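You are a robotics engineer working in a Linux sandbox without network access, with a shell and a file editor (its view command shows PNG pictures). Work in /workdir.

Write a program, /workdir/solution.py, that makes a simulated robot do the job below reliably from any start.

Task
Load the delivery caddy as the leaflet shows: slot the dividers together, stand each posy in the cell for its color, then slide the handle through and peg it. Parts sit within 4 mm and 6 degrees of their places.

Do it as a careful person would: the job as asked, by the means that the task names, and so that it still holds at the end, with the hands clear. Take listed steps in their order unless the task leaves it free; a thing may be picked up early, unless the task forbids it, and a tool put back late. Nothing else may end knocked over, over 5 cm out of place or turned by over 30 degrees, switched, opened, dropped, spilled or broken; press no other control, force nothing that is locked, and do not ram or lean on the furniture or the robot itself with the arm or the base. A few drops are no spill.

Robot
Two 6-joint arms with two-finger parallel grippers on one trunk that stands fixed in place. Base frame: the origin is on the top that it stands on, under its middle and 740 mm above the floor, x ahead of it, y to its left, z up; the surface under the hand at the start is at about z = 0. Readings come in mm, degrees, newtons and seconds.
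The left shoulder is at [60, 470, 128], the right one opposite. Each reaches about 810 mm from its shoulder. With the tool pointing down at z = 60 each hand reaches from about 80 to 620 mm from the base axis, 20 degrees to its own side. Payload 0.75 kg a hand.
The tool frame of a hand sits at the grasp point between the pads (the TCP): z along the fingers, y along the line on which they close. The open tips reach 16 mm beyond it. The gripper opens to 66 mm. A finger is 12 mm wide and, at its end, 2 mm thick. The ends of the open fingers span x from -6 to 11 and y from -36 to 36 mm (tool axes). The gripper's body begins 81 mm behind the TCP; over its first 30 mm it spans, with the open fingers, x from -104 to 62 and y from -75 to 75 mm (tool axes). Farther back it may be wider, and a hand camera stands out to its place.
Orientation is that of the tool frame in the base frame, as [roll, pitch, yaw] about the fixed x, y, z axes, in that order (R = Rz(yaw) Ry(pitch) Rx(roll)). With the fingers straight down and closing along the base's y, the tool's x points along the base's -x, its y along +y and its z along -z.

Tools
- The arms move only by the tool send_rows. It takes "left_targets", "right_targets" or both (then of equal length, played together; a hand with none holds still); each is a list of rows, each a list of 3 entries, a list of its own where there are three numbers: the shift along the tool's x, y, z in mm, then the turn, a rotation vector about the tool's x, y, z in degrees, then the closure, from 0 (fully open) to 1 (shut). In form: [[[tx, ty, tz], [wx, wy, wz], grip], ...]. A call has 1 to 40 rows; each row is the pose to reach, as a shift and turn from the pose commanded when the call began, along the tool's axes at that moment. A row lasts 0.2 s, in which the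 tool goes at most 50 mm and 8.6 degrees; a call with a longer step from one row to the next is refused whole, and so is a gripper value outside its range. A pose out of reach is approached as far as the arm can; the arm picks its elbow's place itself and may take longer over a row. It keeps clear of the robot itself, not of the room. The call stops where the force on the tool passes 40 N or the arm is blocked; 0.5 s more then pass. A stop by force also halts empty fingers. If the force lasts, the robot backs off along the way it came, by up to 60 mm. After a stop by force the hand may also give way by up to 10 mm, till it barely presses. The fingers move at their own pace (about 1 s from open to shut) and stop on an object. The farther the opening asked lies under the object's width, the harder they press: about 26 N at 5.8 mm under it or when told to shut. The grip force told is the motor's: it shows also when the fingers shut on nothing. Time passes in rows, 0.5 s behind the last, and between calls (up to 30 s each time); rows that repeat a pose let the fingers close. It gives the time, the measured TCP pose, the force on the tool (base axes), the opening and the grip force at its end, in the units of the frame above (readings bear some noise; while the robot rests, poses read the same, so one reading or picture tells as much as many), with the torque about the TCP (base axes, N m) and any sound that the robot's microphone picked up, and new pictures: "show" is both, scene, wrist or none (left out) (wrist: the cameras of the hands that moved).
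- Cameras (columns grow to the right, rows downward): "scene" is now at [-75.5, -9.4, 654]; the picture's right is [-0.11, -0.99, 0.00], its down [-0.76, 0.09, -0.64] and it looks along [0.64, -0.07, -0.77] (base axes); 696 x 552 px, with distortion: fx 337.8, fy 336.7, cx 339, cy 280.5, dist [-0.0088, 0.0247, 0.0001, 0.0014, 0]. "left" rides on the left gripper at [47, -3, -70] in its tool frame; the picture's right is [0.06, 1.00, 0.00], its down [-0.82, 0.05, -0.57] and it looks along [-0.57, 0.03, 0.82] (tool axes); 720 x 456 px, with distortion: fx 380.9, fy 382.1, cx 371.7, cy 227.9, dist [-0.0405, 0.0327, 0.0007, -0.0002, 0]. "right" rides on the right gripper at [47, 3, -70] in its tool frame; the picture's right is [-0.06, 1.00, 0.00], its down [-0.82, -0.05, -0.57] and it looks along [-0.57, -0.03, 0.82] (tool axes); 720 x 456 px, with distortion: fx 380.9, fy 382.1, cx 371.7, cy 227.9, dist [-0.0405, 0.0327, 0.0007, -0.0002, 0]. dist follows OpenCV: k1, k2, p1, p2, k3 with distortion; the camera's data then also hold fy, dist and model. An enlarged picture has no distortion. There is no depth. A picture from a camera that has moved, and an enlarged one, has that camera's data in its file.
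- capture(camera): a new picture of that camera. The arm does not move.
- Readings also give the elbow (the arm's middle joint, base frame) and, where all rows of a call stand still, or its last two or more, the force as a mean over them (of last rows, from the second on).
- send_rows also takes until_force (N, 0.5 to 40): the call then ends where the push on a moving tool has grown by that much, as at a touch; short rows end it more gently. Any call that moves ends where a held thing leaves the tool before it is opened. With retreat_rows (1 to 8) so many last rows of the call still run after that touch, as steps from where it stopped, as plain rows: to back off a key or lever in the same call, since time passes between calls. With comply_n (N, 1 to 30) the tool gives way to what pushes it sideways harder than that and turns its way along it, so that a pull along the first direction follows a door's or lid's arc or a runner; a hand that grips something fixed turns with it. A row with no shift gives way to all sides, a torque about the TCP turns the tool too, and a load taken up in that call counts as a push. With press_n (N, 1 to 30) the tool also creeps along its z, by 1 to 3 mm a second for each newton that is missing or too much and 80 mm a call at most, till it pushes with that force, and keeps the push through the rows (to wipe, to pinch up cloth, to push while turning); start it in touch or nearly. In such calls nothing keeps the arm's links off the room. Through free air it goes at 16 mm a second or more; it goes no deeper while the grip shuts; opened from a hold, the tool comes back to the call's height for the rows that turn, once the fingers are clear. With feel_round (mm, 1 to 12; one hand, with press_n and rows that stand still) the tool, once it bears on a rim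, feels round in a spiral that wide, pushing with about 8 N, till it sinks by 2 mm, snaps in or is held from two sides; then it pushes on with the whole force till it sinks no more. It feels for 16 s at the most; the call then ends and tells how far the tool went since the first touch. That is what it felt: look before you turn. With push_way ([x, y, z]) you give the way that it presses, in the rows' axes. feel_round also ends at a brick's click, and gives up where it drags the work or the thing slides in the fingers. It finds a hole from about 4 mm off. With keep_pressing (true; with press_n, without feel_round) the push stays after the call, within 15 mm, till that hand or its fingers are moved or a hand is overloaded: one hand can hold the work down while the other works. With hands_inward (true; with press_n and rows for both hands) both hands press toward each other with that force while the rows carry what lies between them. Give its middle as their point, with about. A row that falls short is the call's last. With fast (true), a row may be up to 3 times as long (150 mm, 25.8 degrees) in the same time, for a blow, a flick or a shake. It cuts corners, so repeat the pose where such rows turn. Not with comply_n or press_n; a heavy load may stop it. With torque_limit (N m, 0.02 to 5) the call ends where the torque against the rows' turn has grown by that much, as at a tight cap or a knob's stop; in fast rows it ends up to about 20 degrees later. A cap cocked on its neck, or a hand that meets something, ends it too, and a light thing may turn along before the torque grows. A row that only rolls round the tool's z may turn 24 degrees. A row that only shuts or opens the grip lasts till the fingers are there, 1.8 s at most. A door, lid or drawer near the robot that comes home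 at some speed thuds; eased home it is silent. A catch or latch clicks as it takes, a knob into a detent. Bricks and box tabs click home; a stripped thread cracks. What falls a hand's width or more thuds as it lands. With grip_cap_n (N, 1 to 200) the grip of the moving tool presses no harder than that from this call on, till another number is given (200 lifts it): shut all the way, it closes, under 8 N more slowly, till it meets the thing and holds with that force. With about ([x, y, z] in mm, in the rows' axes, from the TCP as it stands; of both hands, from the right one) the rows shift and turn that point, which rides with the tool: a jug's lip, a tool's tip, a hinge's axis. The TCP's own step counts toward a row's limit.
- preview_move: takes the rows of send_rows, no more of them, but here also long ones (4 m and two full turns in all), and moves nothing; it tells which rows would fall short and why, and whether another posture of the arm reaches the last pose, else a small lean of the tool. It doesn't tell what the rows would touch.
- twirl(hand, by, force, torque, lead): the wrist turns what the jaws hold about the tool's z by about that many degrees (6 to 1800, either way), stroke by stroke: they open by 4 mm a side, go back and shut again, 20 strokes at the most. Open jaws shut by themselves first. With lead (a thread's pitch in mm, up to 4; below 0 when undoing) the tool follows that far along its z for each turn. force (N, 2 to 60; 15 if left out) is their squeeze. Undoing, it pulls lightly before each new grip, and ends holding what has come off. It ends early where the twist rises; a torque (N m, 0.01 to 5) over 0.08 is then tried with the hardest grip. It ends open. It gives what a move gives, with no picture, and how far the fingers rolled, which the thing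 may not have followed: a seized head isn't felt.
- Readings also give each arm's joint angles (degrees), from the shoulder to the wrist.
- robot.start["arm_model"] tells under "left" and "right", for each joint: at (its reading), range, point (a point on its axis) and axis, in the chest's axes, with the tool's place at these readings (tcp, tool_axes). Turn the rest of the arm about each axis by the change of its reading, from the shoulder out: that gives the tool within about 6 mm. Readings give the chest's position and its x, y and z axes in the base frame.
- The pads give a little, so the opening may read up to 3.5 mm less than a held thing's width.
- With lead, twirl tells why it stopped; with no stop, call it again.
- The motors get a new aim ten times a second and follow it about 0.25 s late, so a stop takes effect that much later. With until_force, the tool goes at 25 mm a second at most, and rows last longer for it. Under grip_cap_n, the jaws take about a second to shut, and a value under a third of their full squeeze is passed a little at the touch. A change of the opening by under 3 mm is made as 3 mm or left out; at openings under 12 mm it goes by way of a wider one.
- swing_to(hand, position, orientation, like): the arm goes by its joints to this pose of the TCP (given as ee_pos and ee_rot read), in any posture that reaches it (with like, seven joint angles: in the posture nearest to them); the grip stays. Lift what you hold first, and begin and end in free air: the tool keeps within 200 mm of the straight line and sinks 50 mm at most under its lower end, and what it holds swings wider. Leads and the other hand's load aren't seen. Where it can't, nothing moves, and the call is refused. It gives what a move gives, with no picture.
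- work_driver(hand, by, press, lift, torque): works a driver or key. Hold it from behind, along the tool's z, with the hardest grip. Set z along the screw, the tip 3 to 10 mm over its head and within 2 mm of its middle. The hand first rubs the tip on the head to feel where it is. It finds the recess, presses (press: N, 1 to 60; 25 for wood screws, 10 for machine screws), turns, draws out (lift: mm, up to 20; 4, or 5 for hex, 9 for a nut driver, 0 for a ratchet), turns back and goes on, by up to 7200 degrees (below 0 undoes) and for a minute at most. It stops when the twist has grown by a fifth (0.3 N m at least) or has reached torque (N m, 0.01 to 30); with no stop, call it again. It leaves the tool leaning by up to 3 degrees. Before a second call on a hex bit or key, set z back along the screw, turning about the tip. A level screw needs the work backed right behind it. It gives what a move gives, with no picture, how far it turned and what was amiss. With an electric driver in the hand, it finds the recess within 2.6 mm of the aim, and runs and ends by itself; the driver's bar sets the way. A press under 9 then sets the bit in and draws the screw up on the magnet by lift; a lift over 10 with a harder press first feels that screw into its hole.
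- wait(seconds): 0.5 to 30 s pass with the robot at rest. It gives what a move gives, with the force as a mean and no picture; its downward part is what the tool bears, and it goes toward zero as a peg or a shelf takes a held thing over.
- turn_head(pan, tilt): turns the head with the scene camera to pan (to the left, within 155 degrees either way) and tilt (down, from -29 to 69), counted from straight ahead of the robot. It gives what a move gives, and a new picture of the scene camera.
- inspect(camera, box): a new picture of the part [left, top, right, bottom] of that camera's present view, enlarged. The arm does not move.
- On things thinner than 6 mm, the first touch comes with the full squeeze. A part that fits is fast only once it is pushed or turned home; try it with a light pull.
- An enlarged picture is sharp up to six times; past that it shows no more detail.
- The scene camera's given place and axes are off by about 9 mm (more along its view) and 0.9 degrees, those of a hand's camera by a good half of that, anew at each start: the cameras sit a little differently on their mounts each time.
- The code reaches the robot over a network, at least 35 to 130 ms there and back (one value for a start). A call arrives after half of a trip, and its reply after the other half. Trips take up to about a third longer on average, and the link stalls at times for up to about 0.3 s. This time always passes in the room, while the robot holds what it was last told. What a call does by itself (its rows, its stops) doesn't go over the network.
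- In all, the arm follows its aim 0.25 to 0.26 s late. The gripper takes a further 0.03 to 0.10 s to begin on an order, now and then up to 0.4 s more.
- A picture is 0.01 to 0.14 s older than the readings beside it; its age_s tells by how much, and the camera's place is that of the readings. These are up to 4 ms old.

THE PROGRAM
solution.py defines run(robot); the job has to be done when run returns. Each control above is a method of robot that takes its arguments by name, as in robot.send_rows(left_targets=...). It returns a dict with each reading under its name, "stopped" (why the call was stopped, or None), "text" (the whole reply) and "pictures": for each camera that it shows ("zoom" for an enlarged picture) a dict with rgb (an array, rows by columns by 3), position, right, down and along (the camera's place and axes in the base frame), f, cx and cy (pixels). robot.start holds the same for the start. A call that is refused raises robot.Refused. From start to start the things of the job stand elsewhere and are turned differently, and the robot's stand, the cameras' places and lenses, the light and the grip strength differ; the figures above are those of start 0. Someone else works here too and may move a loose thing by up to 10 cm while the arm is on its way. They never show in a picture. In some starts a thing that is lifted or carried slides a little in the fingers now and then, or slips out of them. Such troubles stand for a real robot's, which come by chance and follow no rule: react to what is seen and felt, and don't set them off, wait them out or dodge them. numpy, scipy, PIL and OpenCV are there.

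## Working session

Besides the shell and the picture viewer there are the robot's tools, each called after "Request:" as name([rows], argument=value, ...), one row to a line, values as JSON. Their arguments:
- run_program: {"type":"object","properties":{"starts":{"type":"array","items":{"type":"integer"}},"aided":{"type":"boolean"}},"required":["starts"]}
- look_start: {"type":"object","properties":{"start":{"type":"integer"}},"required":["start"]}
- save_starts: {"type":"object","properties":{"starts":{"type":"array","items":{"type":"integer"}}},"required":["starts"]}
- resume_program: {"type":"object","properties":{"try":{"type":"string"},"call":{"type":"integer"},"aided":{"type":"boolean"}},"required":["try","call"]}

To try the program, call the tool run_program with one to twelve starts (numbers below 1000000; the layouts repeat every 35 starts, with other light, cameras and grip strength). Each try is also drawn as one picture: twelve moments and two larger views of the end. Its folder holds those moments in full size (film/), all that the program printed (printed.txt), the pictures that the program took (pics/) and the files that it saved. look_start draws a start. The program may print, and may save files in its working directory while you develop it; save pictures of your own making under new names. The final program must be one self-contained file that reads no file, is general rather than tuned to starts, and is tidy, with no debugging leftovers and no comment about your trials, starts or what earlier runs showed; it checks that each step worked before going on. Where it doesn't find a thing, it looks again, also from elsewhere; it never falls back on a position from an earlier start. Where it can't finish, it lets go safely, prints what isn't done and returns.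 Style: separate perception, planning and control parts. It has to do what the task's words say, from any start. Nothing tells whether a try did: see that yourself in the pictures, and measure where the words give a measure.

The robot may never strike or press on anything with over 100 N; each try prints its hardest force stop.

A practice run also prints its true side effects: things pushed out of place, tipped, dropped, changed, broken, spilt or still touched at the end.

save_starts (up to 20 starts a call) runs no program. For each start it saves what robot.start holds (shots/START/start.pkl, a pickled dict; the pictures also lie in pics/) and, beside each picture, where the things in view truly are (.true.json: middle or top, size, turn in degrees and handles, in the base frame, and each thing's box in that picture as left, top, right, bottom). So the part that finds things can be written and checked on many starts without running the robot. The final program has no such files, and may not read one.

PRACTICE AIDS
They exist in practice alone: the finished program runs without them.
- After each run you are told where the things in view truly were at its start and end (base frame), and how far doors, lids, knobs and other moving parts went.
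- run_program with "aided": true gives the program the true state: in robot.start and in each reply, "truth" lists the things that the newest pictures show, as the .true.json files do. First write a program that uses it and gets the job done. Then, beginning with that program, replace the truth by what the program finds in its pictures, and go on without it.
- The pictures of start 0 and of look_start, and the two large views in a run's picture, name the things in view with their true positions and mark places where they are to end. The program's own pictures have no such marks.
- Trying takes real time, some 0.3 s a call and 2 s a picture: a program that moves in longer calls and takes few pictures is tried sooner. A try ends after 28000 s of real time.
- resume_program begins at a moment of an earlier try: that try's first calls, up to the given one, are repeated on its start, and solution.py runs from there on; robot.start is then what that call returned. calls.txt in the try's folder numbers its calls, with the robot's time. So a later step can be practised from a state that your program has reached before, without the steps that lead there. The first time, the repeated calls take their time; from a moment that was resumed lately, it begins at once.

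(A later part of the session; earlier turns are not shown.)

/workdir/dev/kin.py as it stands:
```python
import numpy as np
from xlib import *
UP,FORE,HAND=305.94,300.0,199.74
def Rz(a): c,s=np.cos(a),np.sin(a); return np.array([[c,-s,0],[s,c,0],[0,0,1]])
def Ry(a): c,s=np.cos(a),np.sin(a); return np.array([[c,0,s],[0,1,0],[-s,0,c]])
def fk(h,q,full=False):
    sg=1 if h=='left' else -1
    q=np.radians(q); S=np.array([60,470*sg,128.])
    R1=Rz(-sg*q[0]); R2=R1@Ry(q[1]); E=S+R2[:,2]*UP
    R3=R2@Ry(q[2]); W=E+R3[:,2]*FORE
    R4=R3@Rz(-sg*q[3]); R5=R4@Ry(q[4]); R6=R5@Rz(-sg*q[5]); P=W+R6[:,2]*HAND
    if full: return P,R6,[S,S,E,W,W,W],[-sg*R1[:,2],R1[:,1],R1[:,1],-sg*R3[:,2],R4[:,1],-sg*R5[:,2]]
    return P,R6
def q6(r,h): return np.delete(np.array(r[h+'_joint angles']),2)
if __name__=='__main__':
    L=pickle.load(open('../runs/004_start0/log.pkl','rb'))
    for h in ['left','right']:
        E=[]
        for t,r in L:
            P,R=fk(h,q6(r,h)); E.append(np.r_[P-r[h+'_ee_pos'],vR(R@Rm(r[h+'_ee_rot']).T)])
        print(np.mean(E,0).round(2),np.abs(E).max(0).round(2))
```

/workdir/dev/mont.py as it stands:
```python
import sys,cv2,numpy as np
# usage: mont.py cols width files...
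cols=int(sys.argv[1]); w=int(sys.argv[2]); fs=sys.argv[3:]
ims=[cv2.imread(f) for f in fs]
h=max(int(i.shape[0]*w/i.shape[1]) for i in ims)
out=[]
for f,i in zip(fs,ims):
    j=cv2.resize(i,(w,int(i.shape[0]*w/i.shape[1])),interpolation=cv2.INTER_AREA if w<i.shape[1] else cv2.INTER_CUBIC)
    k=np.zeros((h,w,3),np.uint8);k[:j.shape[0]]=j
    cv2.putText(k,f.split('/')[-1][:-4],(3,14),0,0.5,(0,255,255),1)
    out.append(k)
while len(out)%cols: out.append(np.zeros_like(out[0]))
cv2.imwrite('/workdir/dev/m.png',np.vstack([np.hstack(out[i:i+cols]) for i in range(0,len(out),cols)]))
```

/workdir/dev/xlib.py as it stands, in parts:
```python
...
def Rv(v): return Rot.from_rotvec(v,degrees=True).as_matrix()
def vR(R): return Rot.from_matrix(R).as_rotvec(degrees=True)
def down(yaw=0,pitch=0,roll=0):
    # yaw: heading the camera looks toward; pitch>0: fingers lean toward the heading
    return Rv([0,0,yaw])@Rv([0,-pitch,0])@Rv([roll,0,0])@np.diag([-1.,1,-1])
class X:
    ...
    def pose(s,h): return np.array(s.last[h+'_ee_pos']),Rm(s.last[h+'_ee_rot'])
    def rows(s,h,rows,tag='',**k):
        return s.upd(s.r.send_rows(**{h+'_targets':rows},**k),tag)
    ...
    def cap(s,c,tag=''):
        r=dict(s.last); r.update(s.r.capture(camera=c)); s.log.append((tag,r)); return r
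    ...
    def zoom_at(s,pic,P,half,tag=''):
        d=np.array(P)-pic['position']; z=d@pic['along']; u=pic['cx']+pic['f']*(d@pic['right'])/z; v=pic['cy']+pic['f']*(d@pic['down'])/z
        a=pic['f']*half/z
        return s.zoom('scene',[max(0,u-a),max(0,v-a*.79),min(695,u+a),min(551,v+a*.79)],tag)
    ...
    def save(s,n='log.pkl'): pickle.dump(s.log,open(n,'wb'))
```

View /workdir/dev/m.png

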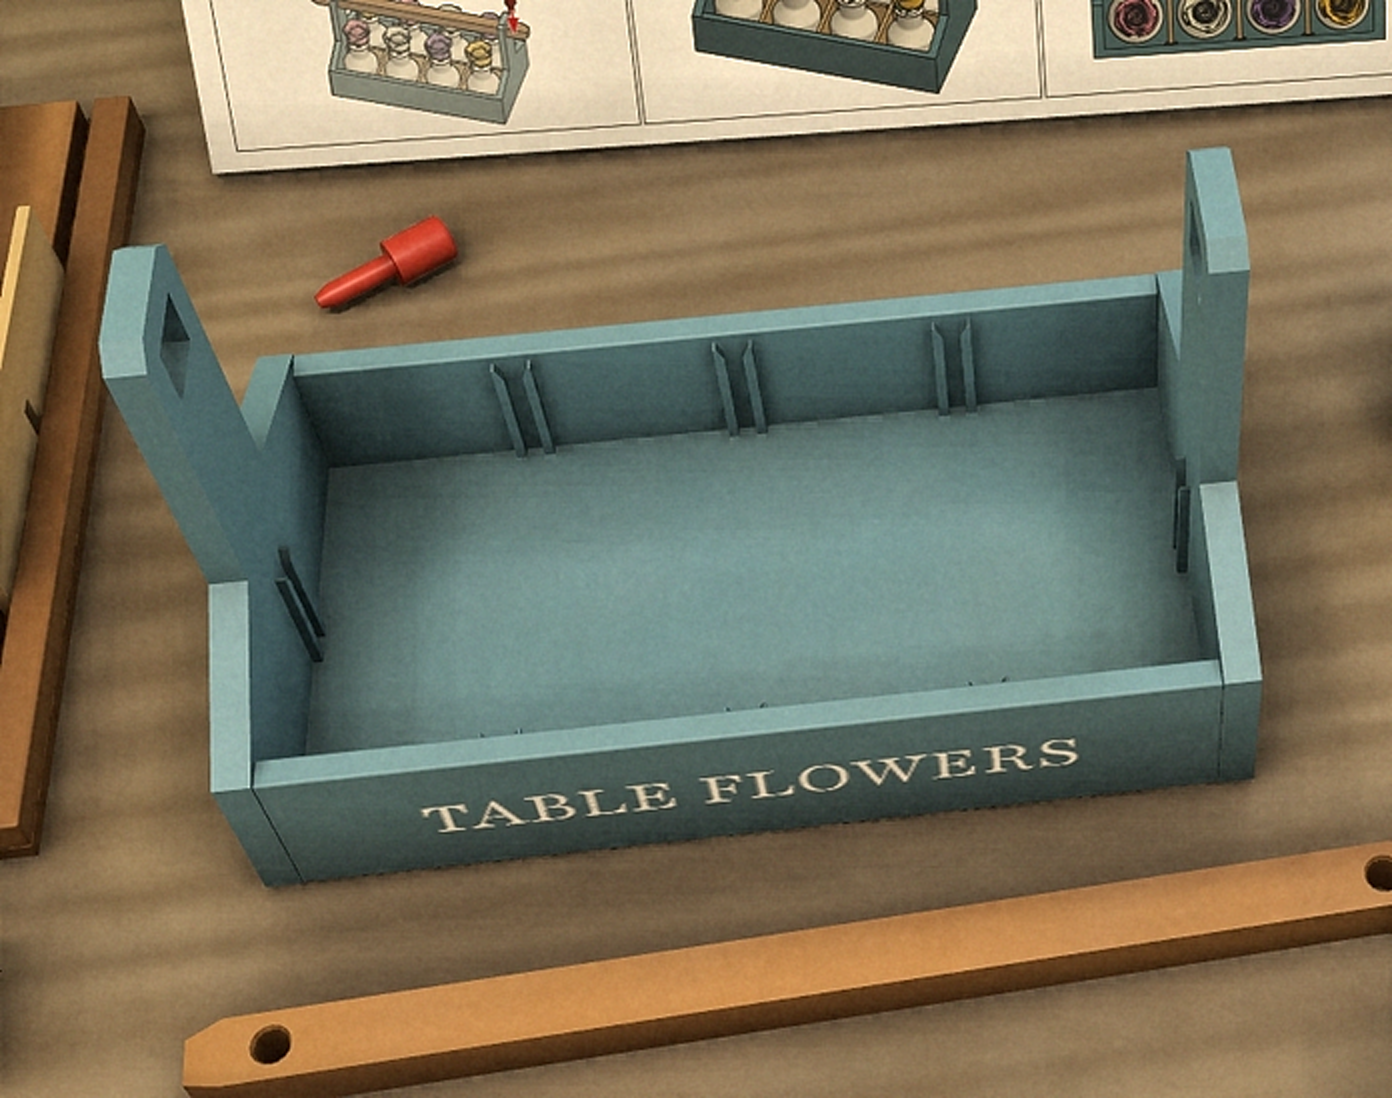

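```bash
cd /workdir/dev; sed -i 's/E=S+R2\[:,2\]\*UP/E=S+R2@[59.55,0,300]/' kin.py; python3 kin.py
cat > vis.py <<'E'
import numpy as np, cv2
from xlib import *
def T(R=np.eye(3),t=(0,0,0)):
    M=np.eye(4);M[:3,:3]=R;M[:3,3]=t;return M
def app(M,P): return np.asarray(P,float)@M[:3,:3].T+M[:3,3]
inv=np.linalg.inv
def tw(x,c=np.zeros(3)):
    R=Rv(x[3:6]); return T(R,np.asarray(x[:3])+c-R@c)
class Cam:
    def __init__(s,p):
        R=np.array([p['right'],p['down'],p['along']]).T; u,_,v=np.linalg.svd(R); s.T=T(u@v,p['position'])
        s.f=np.array([p['f'],p.get('fy',p['f'])]); s.c=np.array([p['cx'],p['cy']]); s.d=np.array(p.get('dist',np.zeros(5))); s.rgb=p['rgb']
        s.lg=cv2.GaussianBlur(np.log(s.rgb.astype(np.float32)+12),(0,0),0.8)
    def pc(s,Q):
        z=np.maximum(Q[...,2],1); x=Q[...,0]/z;y=Q[...,1]/z; r=np.minimum(x*x+y*y,3); k1,k2,p1,p2,k3=s.d
        g=1+r*(k1+r*(k2+r*k3))
        return np.stack([x*g+2*p1*x*y+p2*(r+2*x*x),y*g+p1*(r+2*y*y)+2*p2*x*y],-1)*s.f+s.c-0.5
    def proj(s,P): return s.pc(app(inv(s.T),P))
    def ray(s,uv):
        uv=np.asarray(uv,float).reshape(-1,1,2)+0.5
        n=cv2.undistortPoints(uv,np.array([[s.f[0],0,s.c[0]],[0,s.f[1],s.c[1]],[0,0,1]]),s.d)[:,0]
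        d=np.c_[n,np.ones(len(n))]@s.T[:3,:3].T; return d/np.linalg.norm(d,axis=1)[:,None]
    def onz(s,uv,z):
        d=s.ray(uv); o=s.T[:3,3]; return o+d*((z-o[2])/d[:,2])[:,None]
from scipy.spatial import ConvexHull
def prism(poly,axis,a,b):
    poly=np.array(poly,float); return np.vstack([np.insert(poly,axis,v,1) for v in (a,b)])
def box(x0,x1,y0,y1,z0,z1): return prism([(x0,y0),(x1,y0),(x1,y1),(x0,y1)],2,z0,z1)
def pedges(V):
    n=len(V)//2; return [(V[i+o],V[(i+1)%n+o]) for i in range(n) for o in (0,n)]+[(V[i],V[i+n]) for i in range(n)]
def planes(V): return np.unique(ConvexHull(V).equations.round(5),axis=0)
def hidden(P,o,solids,eps=0.15):
    H=np.zeros(len(P),bool); D=o-P
    for E in solids:
        a=P@E[:,:3].T+E[:,3]+eps; b=D@E[:,:3].T; b=np.where(np.abs(b)<1e-9,1e-9,b); t=-a/b
        lo=np.where(b<0,t,0).max(1).clip(0); hi=np.where(b>0,t,1).min(1).clip(None,1); H|=lo<hi
    return H
def search(cam,uv,n,rng):
    k=np.arange(-rng-2,rng+3); tn=np.c_[-n[:,1],n[:,0]]; pr=0
    for a in (-1.5,0,1.5):
        xy=(uv+a*tn)[:,None]+k[None,:,None]*n[:,None]
        pr=pr+cv2.remap(cam.lg,xy[...,0].astype(np.float32),xy[...,1].astype(np.float32),cv2.INTER_LINEAR,borderMode=cv2.BORDER_REPLICATE)/3
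    g=np.linalg.norm(pr[:,2:]-pr[:,:-2],axis=2)/2; m=g[:,1:-1]; kk=k[2:-2]
    pk=(m>=g[:,:-2])&(m>=g[:,2:])&(m>0.025)
    sc=pk*np.minimum(m,0.12)*np.exp(-0.5*(kk/(0.6*rng))**2); j=sc.argmax(1); i=np.arange(len(j))
    a,b,c=g[i,j],g[i,j+1],g[i,j+2]; off=kk[j]+0.5*(a-c)/np.minimum(a-2*b+c,-1e-9)
    return off,(sc[i,j]>0)*np.minimum(b/0.08,1)
def sample(E,ns): return np.vstack([a+(b-a)*((np.arange(n)+.5)/n)[:,None] for (a,b),n in zip(E,ns)]),np.vstack([np.tile((b-a)/np.linalg.norm(b-a),(n,1)) for (a,b),n in zip(E,ns)])
def counts(E,step=3): return [max(1,int(np.linalg.norm(b-a)/step)) for a,b in E]
def vis(cam,M,P,D,solids,mask=None):
    Q=app(M,P); uv=cam.pc(Q); h,w=cam.rgb.shape[:2]
    ok=(Q[:,2]>15)&(uv[:,0]>3)&(uv[:,0]<w-4)&(uv[:,1]>3)&(uv[:,1]<h-4)&~hidden(P,inv(M)[:3,3],solids)
    if mask is not None: ok[ok]&=~mask[uv[ok,1].astype(int),uv[ok,0].astype(int)]
    t=cam.pc(app(M,P+D*.1))-uv; t/=np.linalg.norm(t,axis=1)[:,None]+1e-12
    return ok,uv,np.c_[-t[:,1],t[:,0]]
def match(cam,M,P,D,solids,rng,mask=None):
    ok,uv,n=vis(cam,M,P,D,solids,mask); i=np.flatnonzero(ok); off,w=search(cam,uv[i],n[i],rng); g=w>0
    return i[g],(uv[i]+off[:,None]*n[i])[g],n[i][g],w[g],len(i)
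def fit(cam,M,P,D,solids,rngs=(12,8,5,3,3,2),mask=None):
    for rng in rngs:
        i,z,n,w,N=match(cam,M,P,D,solids,rng,mask)
        for it in range(4):
            f=lambda x:((cam.pc(app(tw(x)@M,P[i]))-z)*n).sum(1)
            r=f(np.zeros(6)); J=np.stack([(f(e*1e-3)-r)/1e-3 for e in np.eye(6)],1)
            W=w/(1+(r/(0.25*rng))**2)**2
            x=-np.linalg.solve(J.T@(J*W[:,None])+np.eye(6)*1.0,J.T@(W*r)); M=tw(x)@M
    return M,(np.abs(r)<1).sum()/N,N
def coarse(cam,M,P,D,solids,span=50,mask=None):
    gx=cv2.Sobel(cam.lg,-1,1,0)/8;gy=cv2.Sobel(cam.lg,-1,0,1)/8; mag=np.sqrt((gx**2+gy**2).sum(2))+1e-6; maps=[]
    for a in np.arange(8)*np.pi/8:
        g=np.linalg.norm(gx*np.cos(a)+gy*np.sin(a),axis=2); m=np.clip((g-.015)/0.04,0,1)*(g/mag)**8
        if mask is not None: m[mask]=0.2
        maps.append(cv2.copyMakeBorder(cv2.GaussianBlur(cv2.dilate(m,np.ones((3,3))),(0,0),1.5),*[span+5]*4,cv2.BORDER_CONSTANT,value=0.2))
    maps=np.array(maps); best=(-1,); s=np.arange(-span,span+1,3)
    for roll in (-6,-4,-2,0,2,4,6):
      for dz in (-8,0,8):
        M1=tw([0,0,dz,0,0,roll])@M; ok,uv,n=vis(cam,M1,P,D,solids); uv=uv[ok][::2].round().astype(int)+span+5; b=np.round(np.arctan2(n[ok,1],n[ok,0])*8/np.pi).astype(int)[::2]%8
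        sc=maps[b[:,None,None],uv[:,1,None,None]+s[:,None],uv[:,0,None,None]+s].mean(0); j=np.unravel_index(sc.argmax(),sc.shape)
        if sc[j]>best[0]: best=(sc[j],M1,s[j[1]],s[j[0]],ok)
    _,M1,du,dv,ok=best; z=cam.pc(app(M1,P[ok]))+[du,dv]
    from scipy.optimize import least_squares
    x=least_squares(lambda x:np.r_[(cam.pc(app(tw(x)@M1,P[ok]))-z).ravel(),x[:3]*3],np.zeros(6)).x
    return tw(x)@M1
def draw(cam,M,P,D,solids,img=None,col=(255,255,0),sc=1):
    if img is None: img=cv2.resize(cv2.convertScaleAbs(cam.rgb,alpha=1.4),None,fx=sc,fy=sc,interpolation=cv2.INTER_CUBIC)
    ok,uv,n=vis(cam,M,P,D,solids)
    for u in ((uv[ok]+.5)*sc-.5).round().astype(int): cv2.circle(img,tuple(int(a) for a in u),1,col,-1)
    return img
def darkmask(cam): 
    return cv2.dilate(cv2.morphologyEx((cv2.blur(cam.rgb,(3,3)).max(2)<36).astype(np.uint8),cv2.MORPH_OPEN,np.ones((7,7))),np.ones((11,11)))>0
G0=dict(L=136,t=10,W=70,tw=8,hw=50,hs=52,hn=80,wn=20,ht=164,wt=10,H=174,fl=6,hh=11,h0=139,h1=161)
def caddy(g):
    L,t,W,tw_,hw,hs,hn,wn,ht,wt,H,fl,hh,h0,h1=[g[k] for k in G0]; E=[];S=[];A=np.array
    for s in (1,-1):
        E+=pedges(prism([(W,0),(W,hs),(wn,hn),(wn,ht),(wt,H),(-wt,H),(-wn,ht),(-wn,hn),(-W,hs),(-W,0)],0,s*L,s*(L-t)))
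        E+=pedges(prism([(hh,h0),(hh,h1),(-hh,h1),(-hh,h0)],0,s*L,s*(L-t)))
        for p in ([(W,0),(W,hs),(wn,hn),(-wn,hn),(-W,hs),(-W,0)],[(wn,50),(wn,h0),(-wn,h0),(-wn,50)],[(wn,50),(wn,ht),(hh,ht),(hh,50)],[(-wn,50),(-wn,ht),(-hh,ht),(-hh,50)],[(wn,h1),(wn,ht),(wt,H),(-wt,H),(-wn,ht),(-wn,h1)]): S.append(prism(p,0,s*L,s*(L-t)))
        for y,z in ((W,0),(W,hw),(W-tw_,hw),(W-tw_,fl)): E.append((A([-L+t,s*y,z]),A([L-t,s*y,z])))
        E.append((A([s*(L-t),-W+tw_,fl]),A([s*(L-t),W-tw_,fl])))
        for u in (1,-1): E.append((A([s*(L-t),u*(W-tw_),fl]),A([s*(L-t),u*(W-tw_),hw])))
        S.append(box(-L,L,s*W,s*(W-tw_),0,hw))
    S.append(box(-L,L,-W,W,0,fl))
    return E,S
E
cat > f1.py <<'E'
from vis import *; from kin import *
from scipy.optimize import least_squares
L=pickle.load(open('../runs/004_start0/log.pkl','rb'))
C=T(Rv([0,0,-90]),[317,45,0]); g=dict(G0)
E,S=caddy(g); ns=counts(E); P,D=sample(E,ns); S=[planes(s) for s in S]
V=[]
for t,r in L:
    if t in('cal','caddy'):
        h,p=list(r['pictures'].items())[0]; cam=Cam(p); mask=darkmask(cam) if t=='cal' else None
        M=coarse(cam,inv(cam.T)@C,P,D,S,mask=mask); M,q,N=fit(cam,M,P,D,S,mask=mask); V.append([h,r,cam,mask,M,q]); print(h,round(q,2),N)
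free=[k for k in G0 if k not in('L','W','H')]
for rng in (6,4,3,2,2):
    Hs=np.eye(len(free))*.1; bs=np.zeros(len(free))
    dP=[(sample(caddy({**g,k:g[k]+1})[0],ns)[0]-P) for k in free]
    for v in V:
        h,r,cam,mask,M,q=v
        i,z,n,w,N=match(cam,M,P,D,S,rng,mask); f=lambda x,d=0:((cam.pc(app(tw(x)@M,P[i]+d))-z)*n).sum(1)
        r=f(np.zeros(6)); J=np.stack([(f(e*1e-3)-r)/1e-3 for e in np.eye(6)],1); K=np.stack([(f(np.zeros(6),d[i]*1e-3)-r)/1e-3 for d in dP],1)
        W=np.sqrt(w/(1+(r/(0.4*rng))**2)**2); J*=W[:,None];K*=W[:,None];r=r*W
        Pj=np.linalg.pinv(J); K=K-J@(Pj@K); r=r-J@(Pj@r); Hs+=K.T@K; bs+=K.T@r
    for k,d in zip(free,-np.linalg.solve(Hs,bs)): g[k]+=d
    print({k:round(float(v),2) for k,v in g.items()})
    E,S=caddy(g); P,D=sample(E,ns); S=[planes(s) for s in S]
    for v in V: v[4],v[5],_=fit(v[2],v[4],P,D,S,(8,5,3,2),v[3])
np.set_printoptions(precision=2,suppress=True,linewidth=200)
for k,(h,r,cam,mask,M,q) in enumerate(V):
    Tt=C@inv(M); Er=Tt@inv(cam.T); p=np.array(r[h+'_ee_pos']) if h!='zoom' else cam.T[:3,3]
    print(h,round(q,2),p,q6(r,h) if h!='zoom' else '',app(Er,p)-p,vR(Er[:3,:3]))
    cv2.imwrite(f'/tmp/v{k:02d}.png',draw(cam,M,P,D,S)[...,::-1])
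E
time python3 f1.py; python3 mont.py 3 640 /tmp/v{00,01,06,07,10,13}.png
```

```text
[-0.09  0.01  0.01 -0.    0.05 -0.02] [0.59 0.51 0.57 0.13 0.2  0.14]
[-0.08  0.12  0.08  0.01  0.04  0.06] [0.46 0.52 0.48 0.09 0.11 0.17]
zoom 0.67 1123
left 0.67 880
left 0.58 758
left 0.55 714
left 0.55 444
left 0.6 665
left 0.77 466
left 0.69 518
left 0.75 434
left 0.63 424
left 0.56 648
left 0.68 675
left 0.6 723
right 0.66 916
right 0.68 943
right 0.66 951
right 0.7 505
right 0.68 509
right 0.65 548
right 0.64 536
right 0.66 540
right 0.66 526
right 0.47 589
right 0.67 645
right 0.53 687
{'L': 136.0, 't': 9.96, 'W': 70.0, 'tw': 8.12, 'hw': 50.74, 'hs': 52.36, 'hn': 78.29, 'wn': 20.05, 'ht': 164.23, 'wt': 10.07, 'H': 174.0, 'fl': 5.62, 'hh': 10.29, 'h0': 139.09, 'h1': 160.76}
{'L': 136.0, 't': 9.97, 'W': 70.0, 'tw': 8.14, 'hw': 51.07, 'hs': 52.63, 'hn': 76.8, 'wn': 20.03, 'ht': 164.08, 'wt': 10.08, 'H': 174.0, 'fl': 5.44, 'hh': 9.96, 'h0': 138.88, 'h1': 160.29}
{'L': 136.0, 't': 10.04, 'W': 70.0, 'tw': 8.15, 'hw': 51.51, 'hs': 52.88, 'hn': 75.54, 'wn': 20.0, 'ht': 163.9, 'wt': 10.05, 'H': 174.0, 'fl': 5.7, 'hh': 9.8, 'h0': 138.53, 'h1': 159.09}
{'L': 136.0, 't': 10.08, 'W': 70.0, 'tw': 8.17, 'hw': 51.85, 'hs': 53.0, 'hn': 74.64, 'wn': 19.99, 'ht': 163.9, 'wt': 9.91, 'H': 174.0, 'fl': 5.84, 'hh': 9.75, 'h0': 138.38, 'h1': 158.57}
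{'L': 136.0, 't': 10.14, 'W': 70.0, 'tw': 8.19, 'hw': 52.21, 'hs': 53.27, 'hn': 73.85, 'wn': 19.99, 'ht': 164.07, 'wt': 9.79, 'H': 174.0, 'fl': 6.04, 'hh': 9.74, 'h0': 138.42, 'h1': 158.37}
zoom 0.83 [-75.5  -9.5 654. ]  [-15.28  -3.21   3.28] [ 0.24  0.96 -0.45]
left 0.86 [254.4  45.9 296.8] [ 65.4  30.8  31.1  -0.2 118.9  65.3] [ 0.44  1.73 -0.3 ] [ 1.25 -0.73  0.7 ]
left 0.86 [283.8  44.5 297.5] [ 62.4  39.9  13.9  -0.4 126.1  62.1] [-0.66  3.34 -1.18] [ 1.09 -0.46  0.88]
left 0.84 [314.8  49.1 280.9] [ 58.9  41.1  15.4  -0.4 123.5  58.7] [-1.06  3.38 -1.06] [ 1.19 -0.46  0.85]
left 0.9 [320.  100.9 244.8] [58.4 16.4 65.3 -8.1 94.8 57.2] [ 0.1   2.51 -0.52] [ 1.4  -0.74  0.13]
left 0.9 [303.2  12.  251.3] [ 62.8  43.7  17.   -2.2 117.4  61.7] [-0.68  3.67 -0.93] [ 1.17 -0.51  0.72]
left 0.91 [317.2  98.3 267.9] [ 55.4  22.   51.8  -0.1 107.3  10.7] [ 2.44  4.37 -0.56] [ 1.75 -0.84  0.29]
left 0.89 [315.2  53.9 293.7] [ 58.4  39.8  14.9   0.3 123.8 -31.5] [ 3.23  3.14 -1.78] [ 1.73 -1.04  0.93]
left 0.93 [314.8  50.7 288.4] [ 58.8  42.4  11.1  -0.4 125.6  11.8] [ 1.45  4.18 -1.28] [ 1.58 -0.63  0.9 ]
left 0.87 [317.2  70.5 265.6] [ 57.3  29.8  39.4  -0.2 112.5 146.7] [ 0.91 -0.36 -1.14] [ 0.59 -1.02  0.45]
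left 0.9 [258.2  44.7 231.7] [ 73.1  17.5  68.  -19.2  88.9  73.5] [0.62 2.37 0.92] [ 0.88 -0.91  0.01]
left 0.58 [236.6 125.3 252.8] [ 67.9 -10.3 100.7 -10.7  65.7  24.8] [-0.32 -4.53 -8.76] [ 1.11 -2.7  -0.41]
left 0.84 [307.4  55.6 304.5] [ 59.5  38.7  14.7  -0.8 124.3  55.2] [-1.15  3.36 -1.67] [ 1.22 -0.43  0.92]
right 0.84 [253.4 -20.8 295.3] [ 66.8  39.7  14.8  -0.3 123.4  66.5] [  0.51 -11.18   7.98] [-1.77  2.89  3.1 ]
right 0.86 [253.7 -20.1 296.1] [ 66.9  40.1  13.9  -0.4 123.6  66.5] [  0.4  -11.2    7.97] [-1.72  2.86  3.12]
right 0.87 [254.2 -19.5 293.9] [ 66.8  40.6  13.3  -0.4 123.9  66.4] [  0.52 -11.35   7.81] [-1.71  2.87  3.12]
right 0.84 [312.2 -22.6 253.4] [ 64.   40.2  23.6  -9.7 114.6  59.8] [-2.17 -7.92  6.85] [-1.66  3.64  2.37]
right 0.85 [312.9 -19.7 255.8] [ 64.   44.1  15.7  -9.8 118.4  59.4] [-2.23 -8.97  6.19] [-1.66  3.57  2.53]
right 0.84 [311.1 -17.8 258.3] [ 63.9  44.5  14.3  -8.8 118.8  54.7] [ -2.83 -10.06   6.07] [-1.65  3.45  2.64]
right 0.85 [310.9 -17.6 257.9] [ 63.8  44.7  13.8  -8.5 119.1  52.7] [ -2.85 -10.09   6.32] [-1.69  3.48  2.64]
right 0.85 [310.8 -17.5 257.2] [ 63.8  45.7  11.9  -8.5 120.1  52.9] [ -2.95 -10.38   6.39] [-1.63  3.44  2.64]
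right 0.84 [310.3 -17.3 256.7] [ 63.8  45.6  12.2  -8.2 120.   56.6] [-2.55 -9.95  6.1 ] [-1.64  3.46  2.65]
right 0.57 [257.9  43.4 228.6] [ 75.8  49.1  13.6 -20.8 111.7  67.2] [ 0.95 -6.46 -3.6 ] [-1.89  2.82  2.22]
right 0.65 [237.1 -31.6 239.2] [ 72.9   7.7  81.5 -12.3  69.7  30.1] [-2.3  -3.75  0.75] [-3.59  2.33  0.72]
right 0.63 [279.6   7.6 285.3] [ 67.7  39.6  18.2  -6.7 112.1  45.4] [-1.65 -1.64  1.94] [-3.32  2.77  1.99]
real	0m11.621s
user	0m11.944s
sys	0m0.484s
```

View /workdir/dev/m.png

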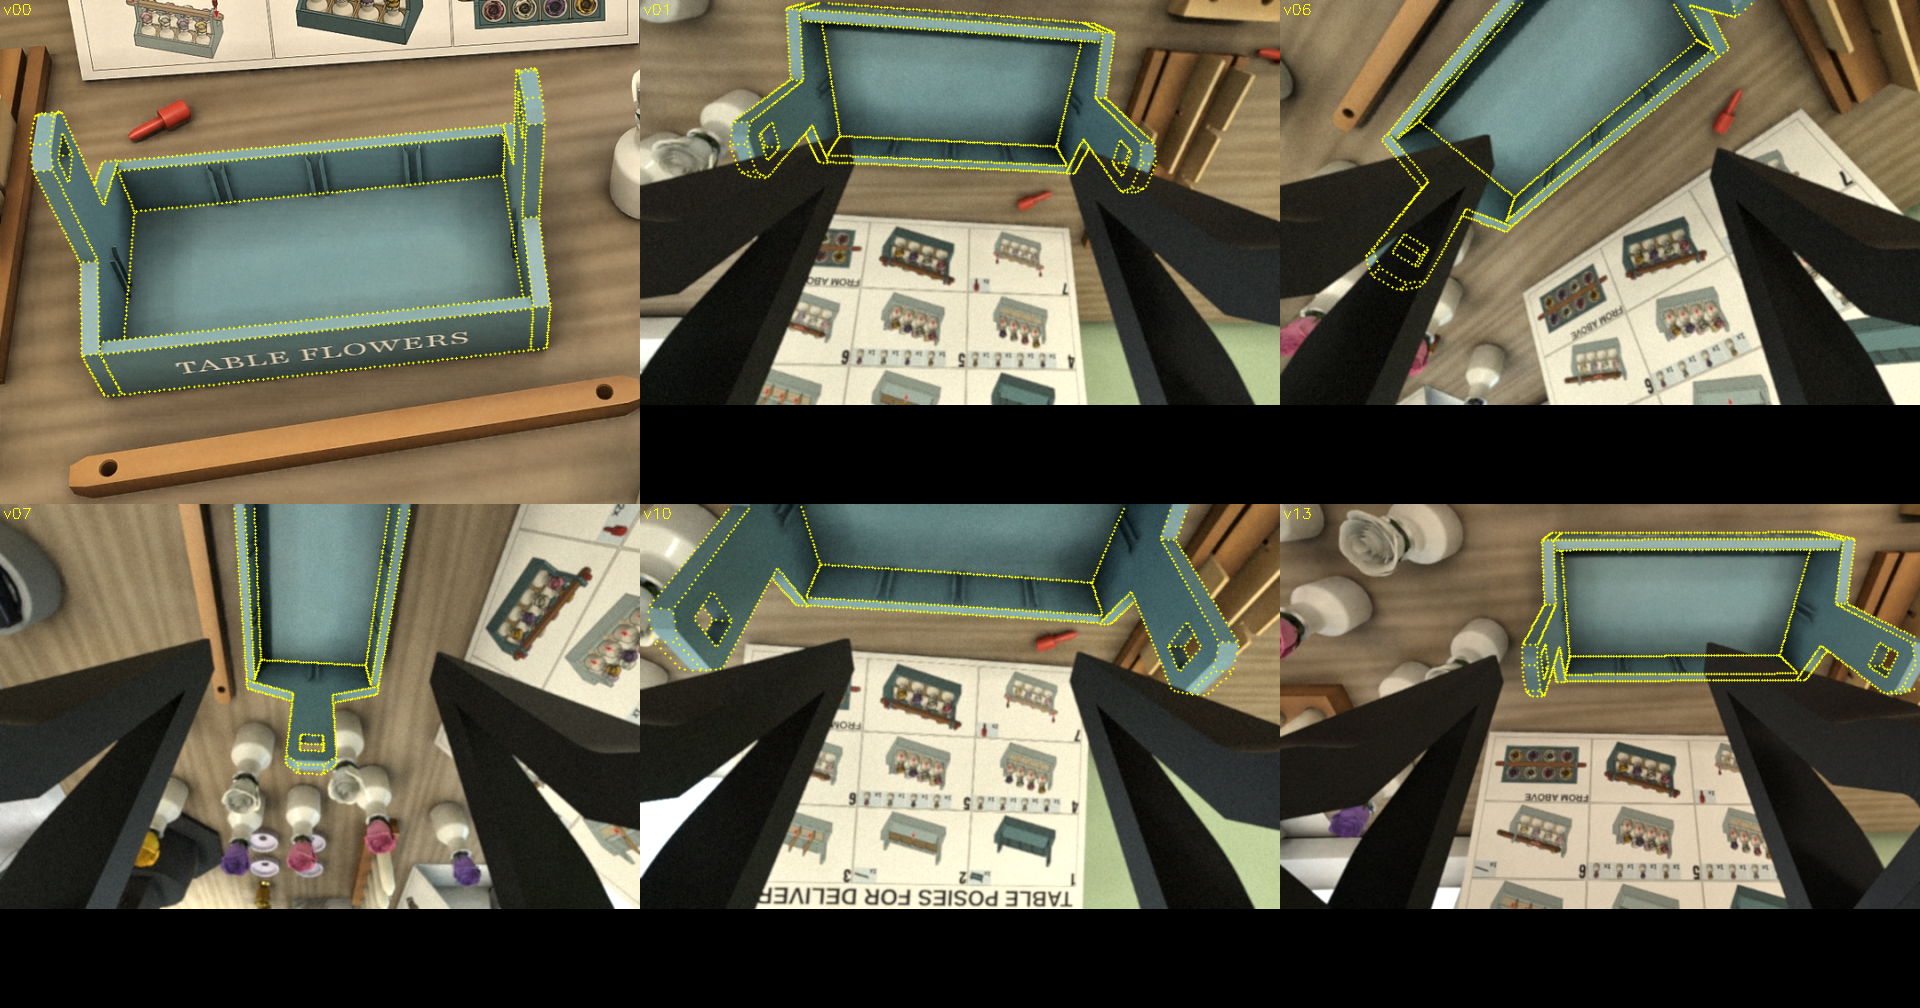

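```bash
cd /workdir/dev; sed -i 's/^G0=.*/G0=dict(L=136,t=10,W=70,tw=8,hw=54,hs=54,hn=72,wn=20,ht=164,wt=10,H=174,fl=6,hh=9.75,h0=138.25,h1=157.75)/' vis.py; python3 f1.py | grep -A3 "{'L'" | tail -7
cat >> kin.py <<'E'
def ik(h,P,R,ref=None):
    sg=1 if h=='left' else -1
    W=np.array(P)-R[:,2]*HAND-[60,470*sg,128.]; az=np.arctan2(W[1],W[0]); r=np.hypot(W[0],W[1]); d=np.hypot(r,W[2]); U=np.hypot(59.55,300); o=np.arctan2(59.55,300)
    c=(d*d-U*U-FORE**2)/(2*U*FORE)
    if abs(c)>1: return None
    e=np.arccos(c); q1=np.arctan2(r,W[2])-np.arctan2(FORE*np.sin(e),U+FORE*c)-o; q2=e+o
    M=(Rz(az)@Ry(q1+q2)).T@R; b=np.arccos(np.clip(M[2,2],-1,1)); a=np.arctan2(M[1,2],M[0,2]); g=np.arctan2(M[2,1],-M[2,0])
    return np.degrees([-sg*az,q1,q2,-sg*a,b,-sg*g])
E
python3 -c "
from kin import *
np.set_printoptions(precision=0,suppress=True)
for p in ([317,45,240],[317,45,200],[400,-20,200],[400,-20,100],[333,-120,100],[333,-120,40],[525,369,40],[100,310,10],[78,215,10],[178,402,10],[151,352,10],[151,352,120]): print(p,ik('left',p,down()))
for p in ([667,-296,110],[-1,-322,110],[-1,-322,220],[137,184,110],[473,157,110],[370,256,110],[300,256,110]): print(p,ik('right',p,down()),ik('right',p,down(60,30)),ik('right',p,down(60,45)))
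"
cd ..; python3 - <<'E'
import pickle,numpy as np,cv2
# leaflet plan across starts
ims=[]
for s in range(35):
    d=pickle.load(open(f'shots/{s}/start.pkl','rb'))
    ims.append(cv2.resize(d['pictures']['right']['rgb'][::-1,::-1][0:330,60:520],None,fx=.6,fy=.6,interpolation=cv2.INTER_AREA))
m=np.vstack([np.hstack(ims[i*7:i*7+7]) for i in range(5)])
cv2.imwrite('dev/m.png',m[...,::-1])
E
```

```text
{'L': 136.0, 't': 10.15, 'W': 70.0, 'tw': 8.14, 'hw': 53.74, 'hs': 54.68, 'hn': 74.34, 'wn': 20.01, 'ht': 165.57, 'wt': 10.09, 'H': 174.0, 'fl': 7.27, 'hh': 9.72, 'h0': 139.72, 'h1': 159.12}
{'L': 136.0, 't': 10.18, 'W': 70.0, 'tw': 8.16, 'hw': 53.92, 'hs': 54.85, 'hn': 74.55, 'wn': 20.0, 'ht': 165.78, 'wt': 10.2, 'H': 174.0, 'fl': 7.55, 'hh': 9.71, 'h0': 139.92, 'h1': 159.28}
{'L': 136.0, 't': 10.21, 'W': 70.0, 'tw': 8.18, 'hw': 54.14, 'hs': 55.03, 'hn': 74.71, 'wn': 19.98, 'ht': 165.97, 'wt': 10.27, 'H': 174.0, 'fl': 7.77, 'hh': 9.7, 'h0': 140.11, 'h1': 159.43}
{'L': 136.0, 't': 10.22, 'W': 70.0, 'tw': 8.18, 'hw': 54.37, 'hs': 55.25, 'hn': 74.93, 'wn': 19.98, 'ht': 166.22, 'wt': 10.45, 'H': 174.0, 'fl': 8.01, 'hh': 9.7, 'h0': 140.35, 'h1': 159.65}
zoom 0.89 [-75.5  -9.5 654. ]  [-15.15  -3.19   4.88] [ 0.23  0.95 -0.44]
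left 0.86 [254.4  45.9 296.8] [ 65.4  30.8  31.1  -0.2 118.9  65.3] [0.39 1.69 1.52] [ 1.26 -0.75  0.7 ]
left 0.86 [283.8  44.5 297.5] [ 62.4  39.9  13.9  -0.4 126.1  62.1] [-0.78  3.45  0.38] [ 1.07 -0.53  0.87]
[317, 45, 240] [ 59.  32.  40.  -0. 107.  59.]
[317, 45, 200] [59. 29. 53. -0. 98. 59.]
[400, -20, 200] None
[400, -20, 100] None
[333, -120, 100] None
[333, -120, 40] None
[525, 369, 40] [12. 30. 84. -0. 67. 12.]
[100, 310, 10] [ 76. -18. 156.  -0.  42.  76.]
[78, 215, 10] [ 86.  -2. 139.  -0.  43.  86.]
[178, 402, 10] [ 30. -25. 161.  -0.  44.  30.]
[151, 352, 10] [ 52. -22. 159.  -0.  43.  52.]
[151, 352, 120] [ 52. -38. 144.  -0.  75.  52.]
[667, -296, 110] None [  9.  48.  42.  24.  72. -55.] [  6.  42.  60.  43.  57. -72.]
[-1, -322, 110] [112. -35. 144.   0.  71. 112.] [151. -41. 153. -32.  72. 102.] [169. -35. 156. -43.  80. 125.]
[-1, -322, 220] [112. -38. 125.   0.  94. 112.] [151. -46. 133. -30.  93.  90.] [169. -44. 139. -43. 100. 107.]
[137, 184, 110] None [ 87.  50.  38. -15.  65.  30.] [ 89.  40.  63. -32.  41.  47.]
[473, 157, 110] None None None
[370, 256, 110] None None None
[300, 256, 110] None None None
```

View /workdir/dev/m.png

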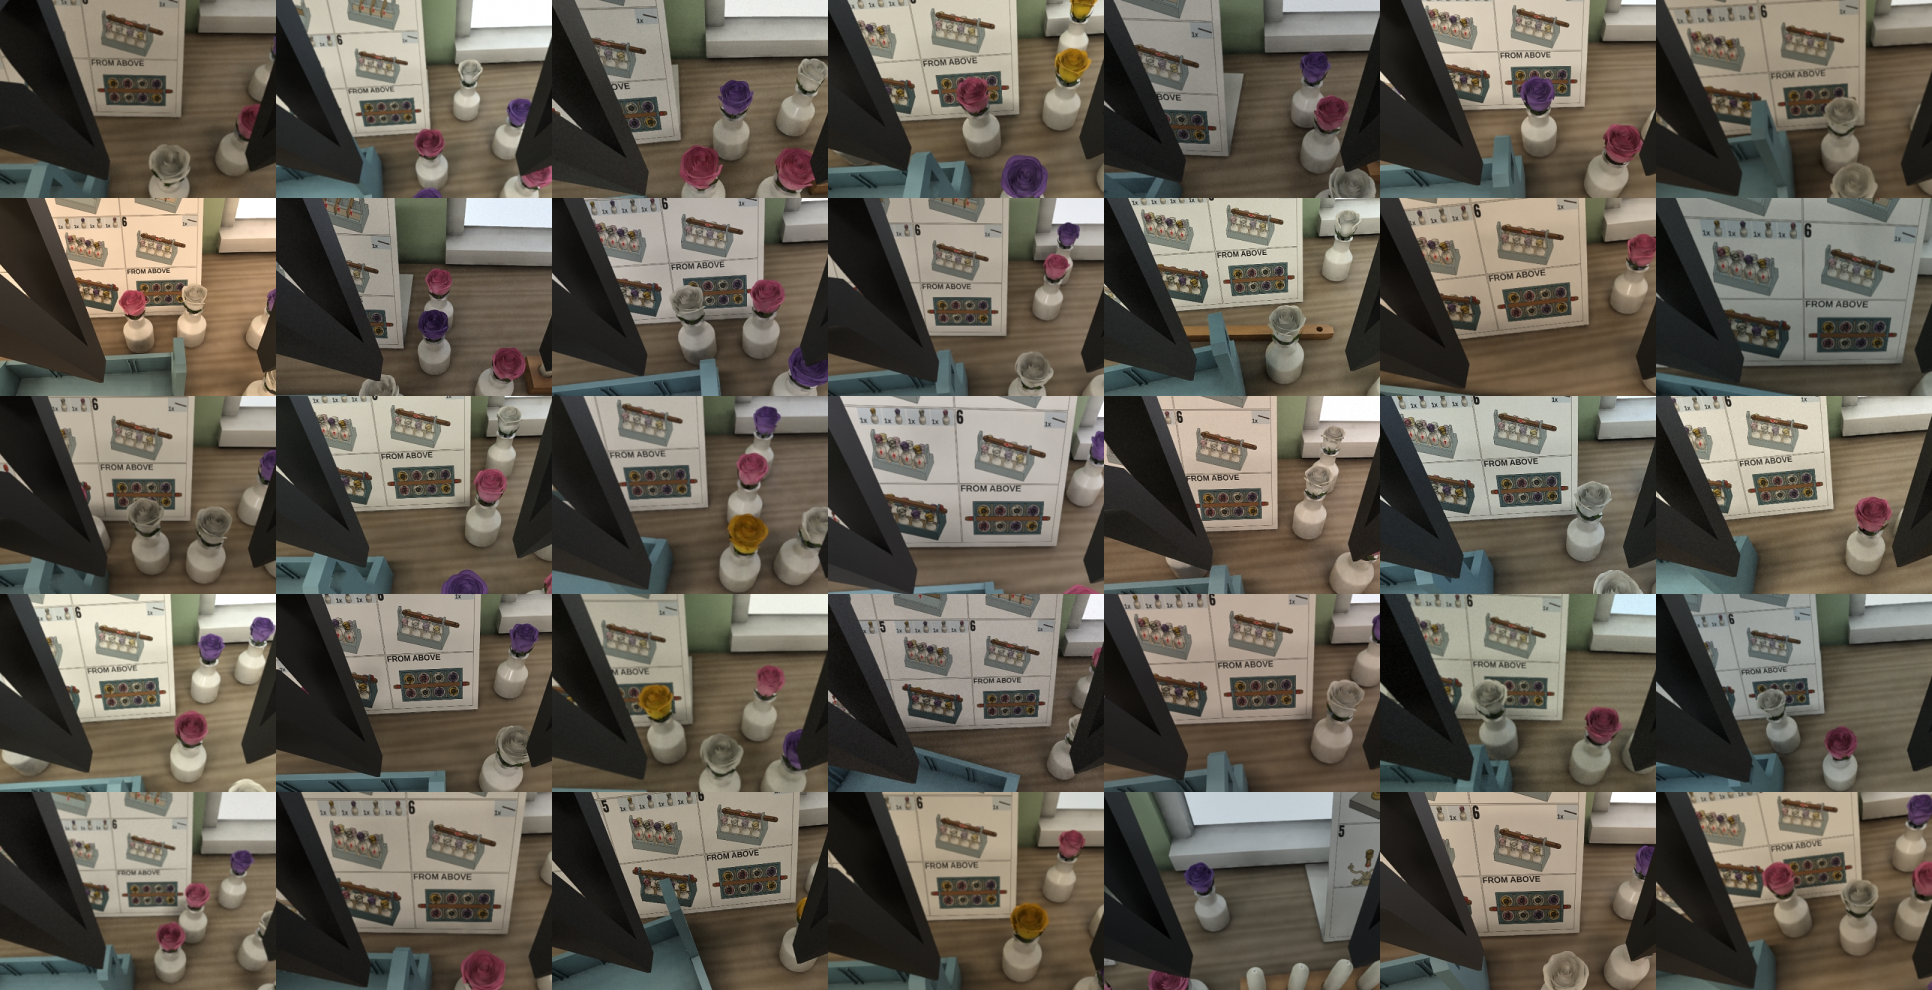

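```bash
cd /workdir; cat > dev/x2.py <<'E'
from xlib import *; from kin import *; from vis import *
class X2(X):
    def __init__(s,robot):
        super().__init__(robot); s.cmd={h:T(s.pose(h)[1],s.pose(h)[0]) for h in ('left','right')}
    def swing(s,h,p,R): s.cmd[h]=T(R,p); return super().swing(h,p,R)
    def path(s,h,Ts,**k):
        for a in range(0,len(Ts),40):
            B=inv(s.cmd[h]); rows=[[(B@M)[:3,3].tolist(),vR((B@M)[:3,:3]).tolist(),s.grip[h]] for M in Ts[a:a+40]]
            r=s.rows(h,rows,**k); s.cmd[h]=Ts[a:a+40][-1]
        return r
    def joint(s,h,p,R,**k):
        q0=ik(h,s.cmd[h][:3,3],s.cmd[h][:3,:3]); q1=ik(h,p,R); n=2
        while True:
            Ts=[T(*fk(h,q0+(q1-q0)*a)[::-1]) for a in np.linspace(0,1,n+1)]
            if all(np.linalg.norm((a-b)[:3,3])<45 and np.linalg.norm(vR((inv(a)@b)[:3,:3]))<8.2 for a,b in zip(Ts,Ts[1:])): break
            n+=1
        return s.path(h,Ts[1:]+Ts[-1:],**k)
    def line(s,h,p=None,R=None,v=30,w=8,hold=1,**k):
        A=s.cmd[h]; p=A[:3,3] if p is None else np.array(p,float); R=A[:3,:3] if R is None else R; r=vR(A[:3,:3].T@R); d=p-A[:3,3]
        n=int(max(1,np.ceil(np.linalg.norm(d)/v),np.ceil(np.linalg.norm(r)/w)))
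        return s.path(h,[T(A[:3,:3]@Rv(r*i/n),A[:3,3]+d*i/n) for i in list(range(1,n+1))+[n]*hold],**k)
    def err(s,h,t=''):
        p,R=s.pose(h); A=s.cmd[h]; print(t,h,'cmderr',(p-A[:3,3]).round(1),vR(R@A[:3,:3].T).round(1),(ik(h,p,R)-ik(h,A[:3,3],A[:3,:3])).round(2),s.last['stopped'] or '')
E
cat > solution.py <<'E'
import sys; sys.path.insert(0,'/workdir/dev')
from x2 import *
def run(robot):
    x=X2(robot); rg=np.random.default_rng(1)
    C=np.array([t for t in robot.start['truth'] if t['name']=='delivery caddy'][0]['centre']); C[2]=0
    sc=robot.start['pictures']['scene']
    x.swing('left',[200,470,300],down()); x.swing('right',[200,-470,300],down())
    x.cap('scene','scene'); x.zoom_at(sc,C+[0,0,70],190,'caddy')
    x.zoom_at(sc,C+[0,100,70],110,'caddy');x.zoom_at(sc,C+[0,-100,70],110,'caddy')
    for h,sg in (('left',1),('right',-1)):
        n=0
        while n<22:
            p=np.array([rg.uniform(120,390),sg*rg.uniform(-100,350),rg.uniform(225,300)]); R=down(rg.uniform(-180,180),rg.uniform(-35,45),rg.uniform(-30,30)); q=ik(h,p,R)
            if q is None or q[2]<35 or not 25<q[4]<106 or abs(q[5])>160 or abs(q[3])>100: continue
            cam=p+R@[47,0,-70]; d=R.T@(C+[0,0,50]-cam); d/=np.linalg.norm(d)
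            if d@[-0.42,0,0.907]<np.cos(np.radians(13)): continue
            q0=ik(h,x.cmd[h][:3,3],x.cmd[h][:3,:3]); mid=np.array([fk(h,q0+(q-q0)*a)[0] for a in np.linspace(0,1,12)])
            if mid[:,2].min()<215 or mid[:,0].max()>410: continue
            n+=1; x.joint(h,p,R); x.err(h); x.cap(h,'cal')
            if n==3:
                for j in (0,3,5):
                    for s_ in (1,-1):
                        q2=q.copy(); q2[j]+=3*s_; x.joint(h,*fk(h,q2)); x.joint(h,p,R); x.err(h,f'b{j}'); x.cap(h,'cal')
        x.joint(h,[200,470*sg,300],down())
    x.save()
E
```

```text
(no output)
```

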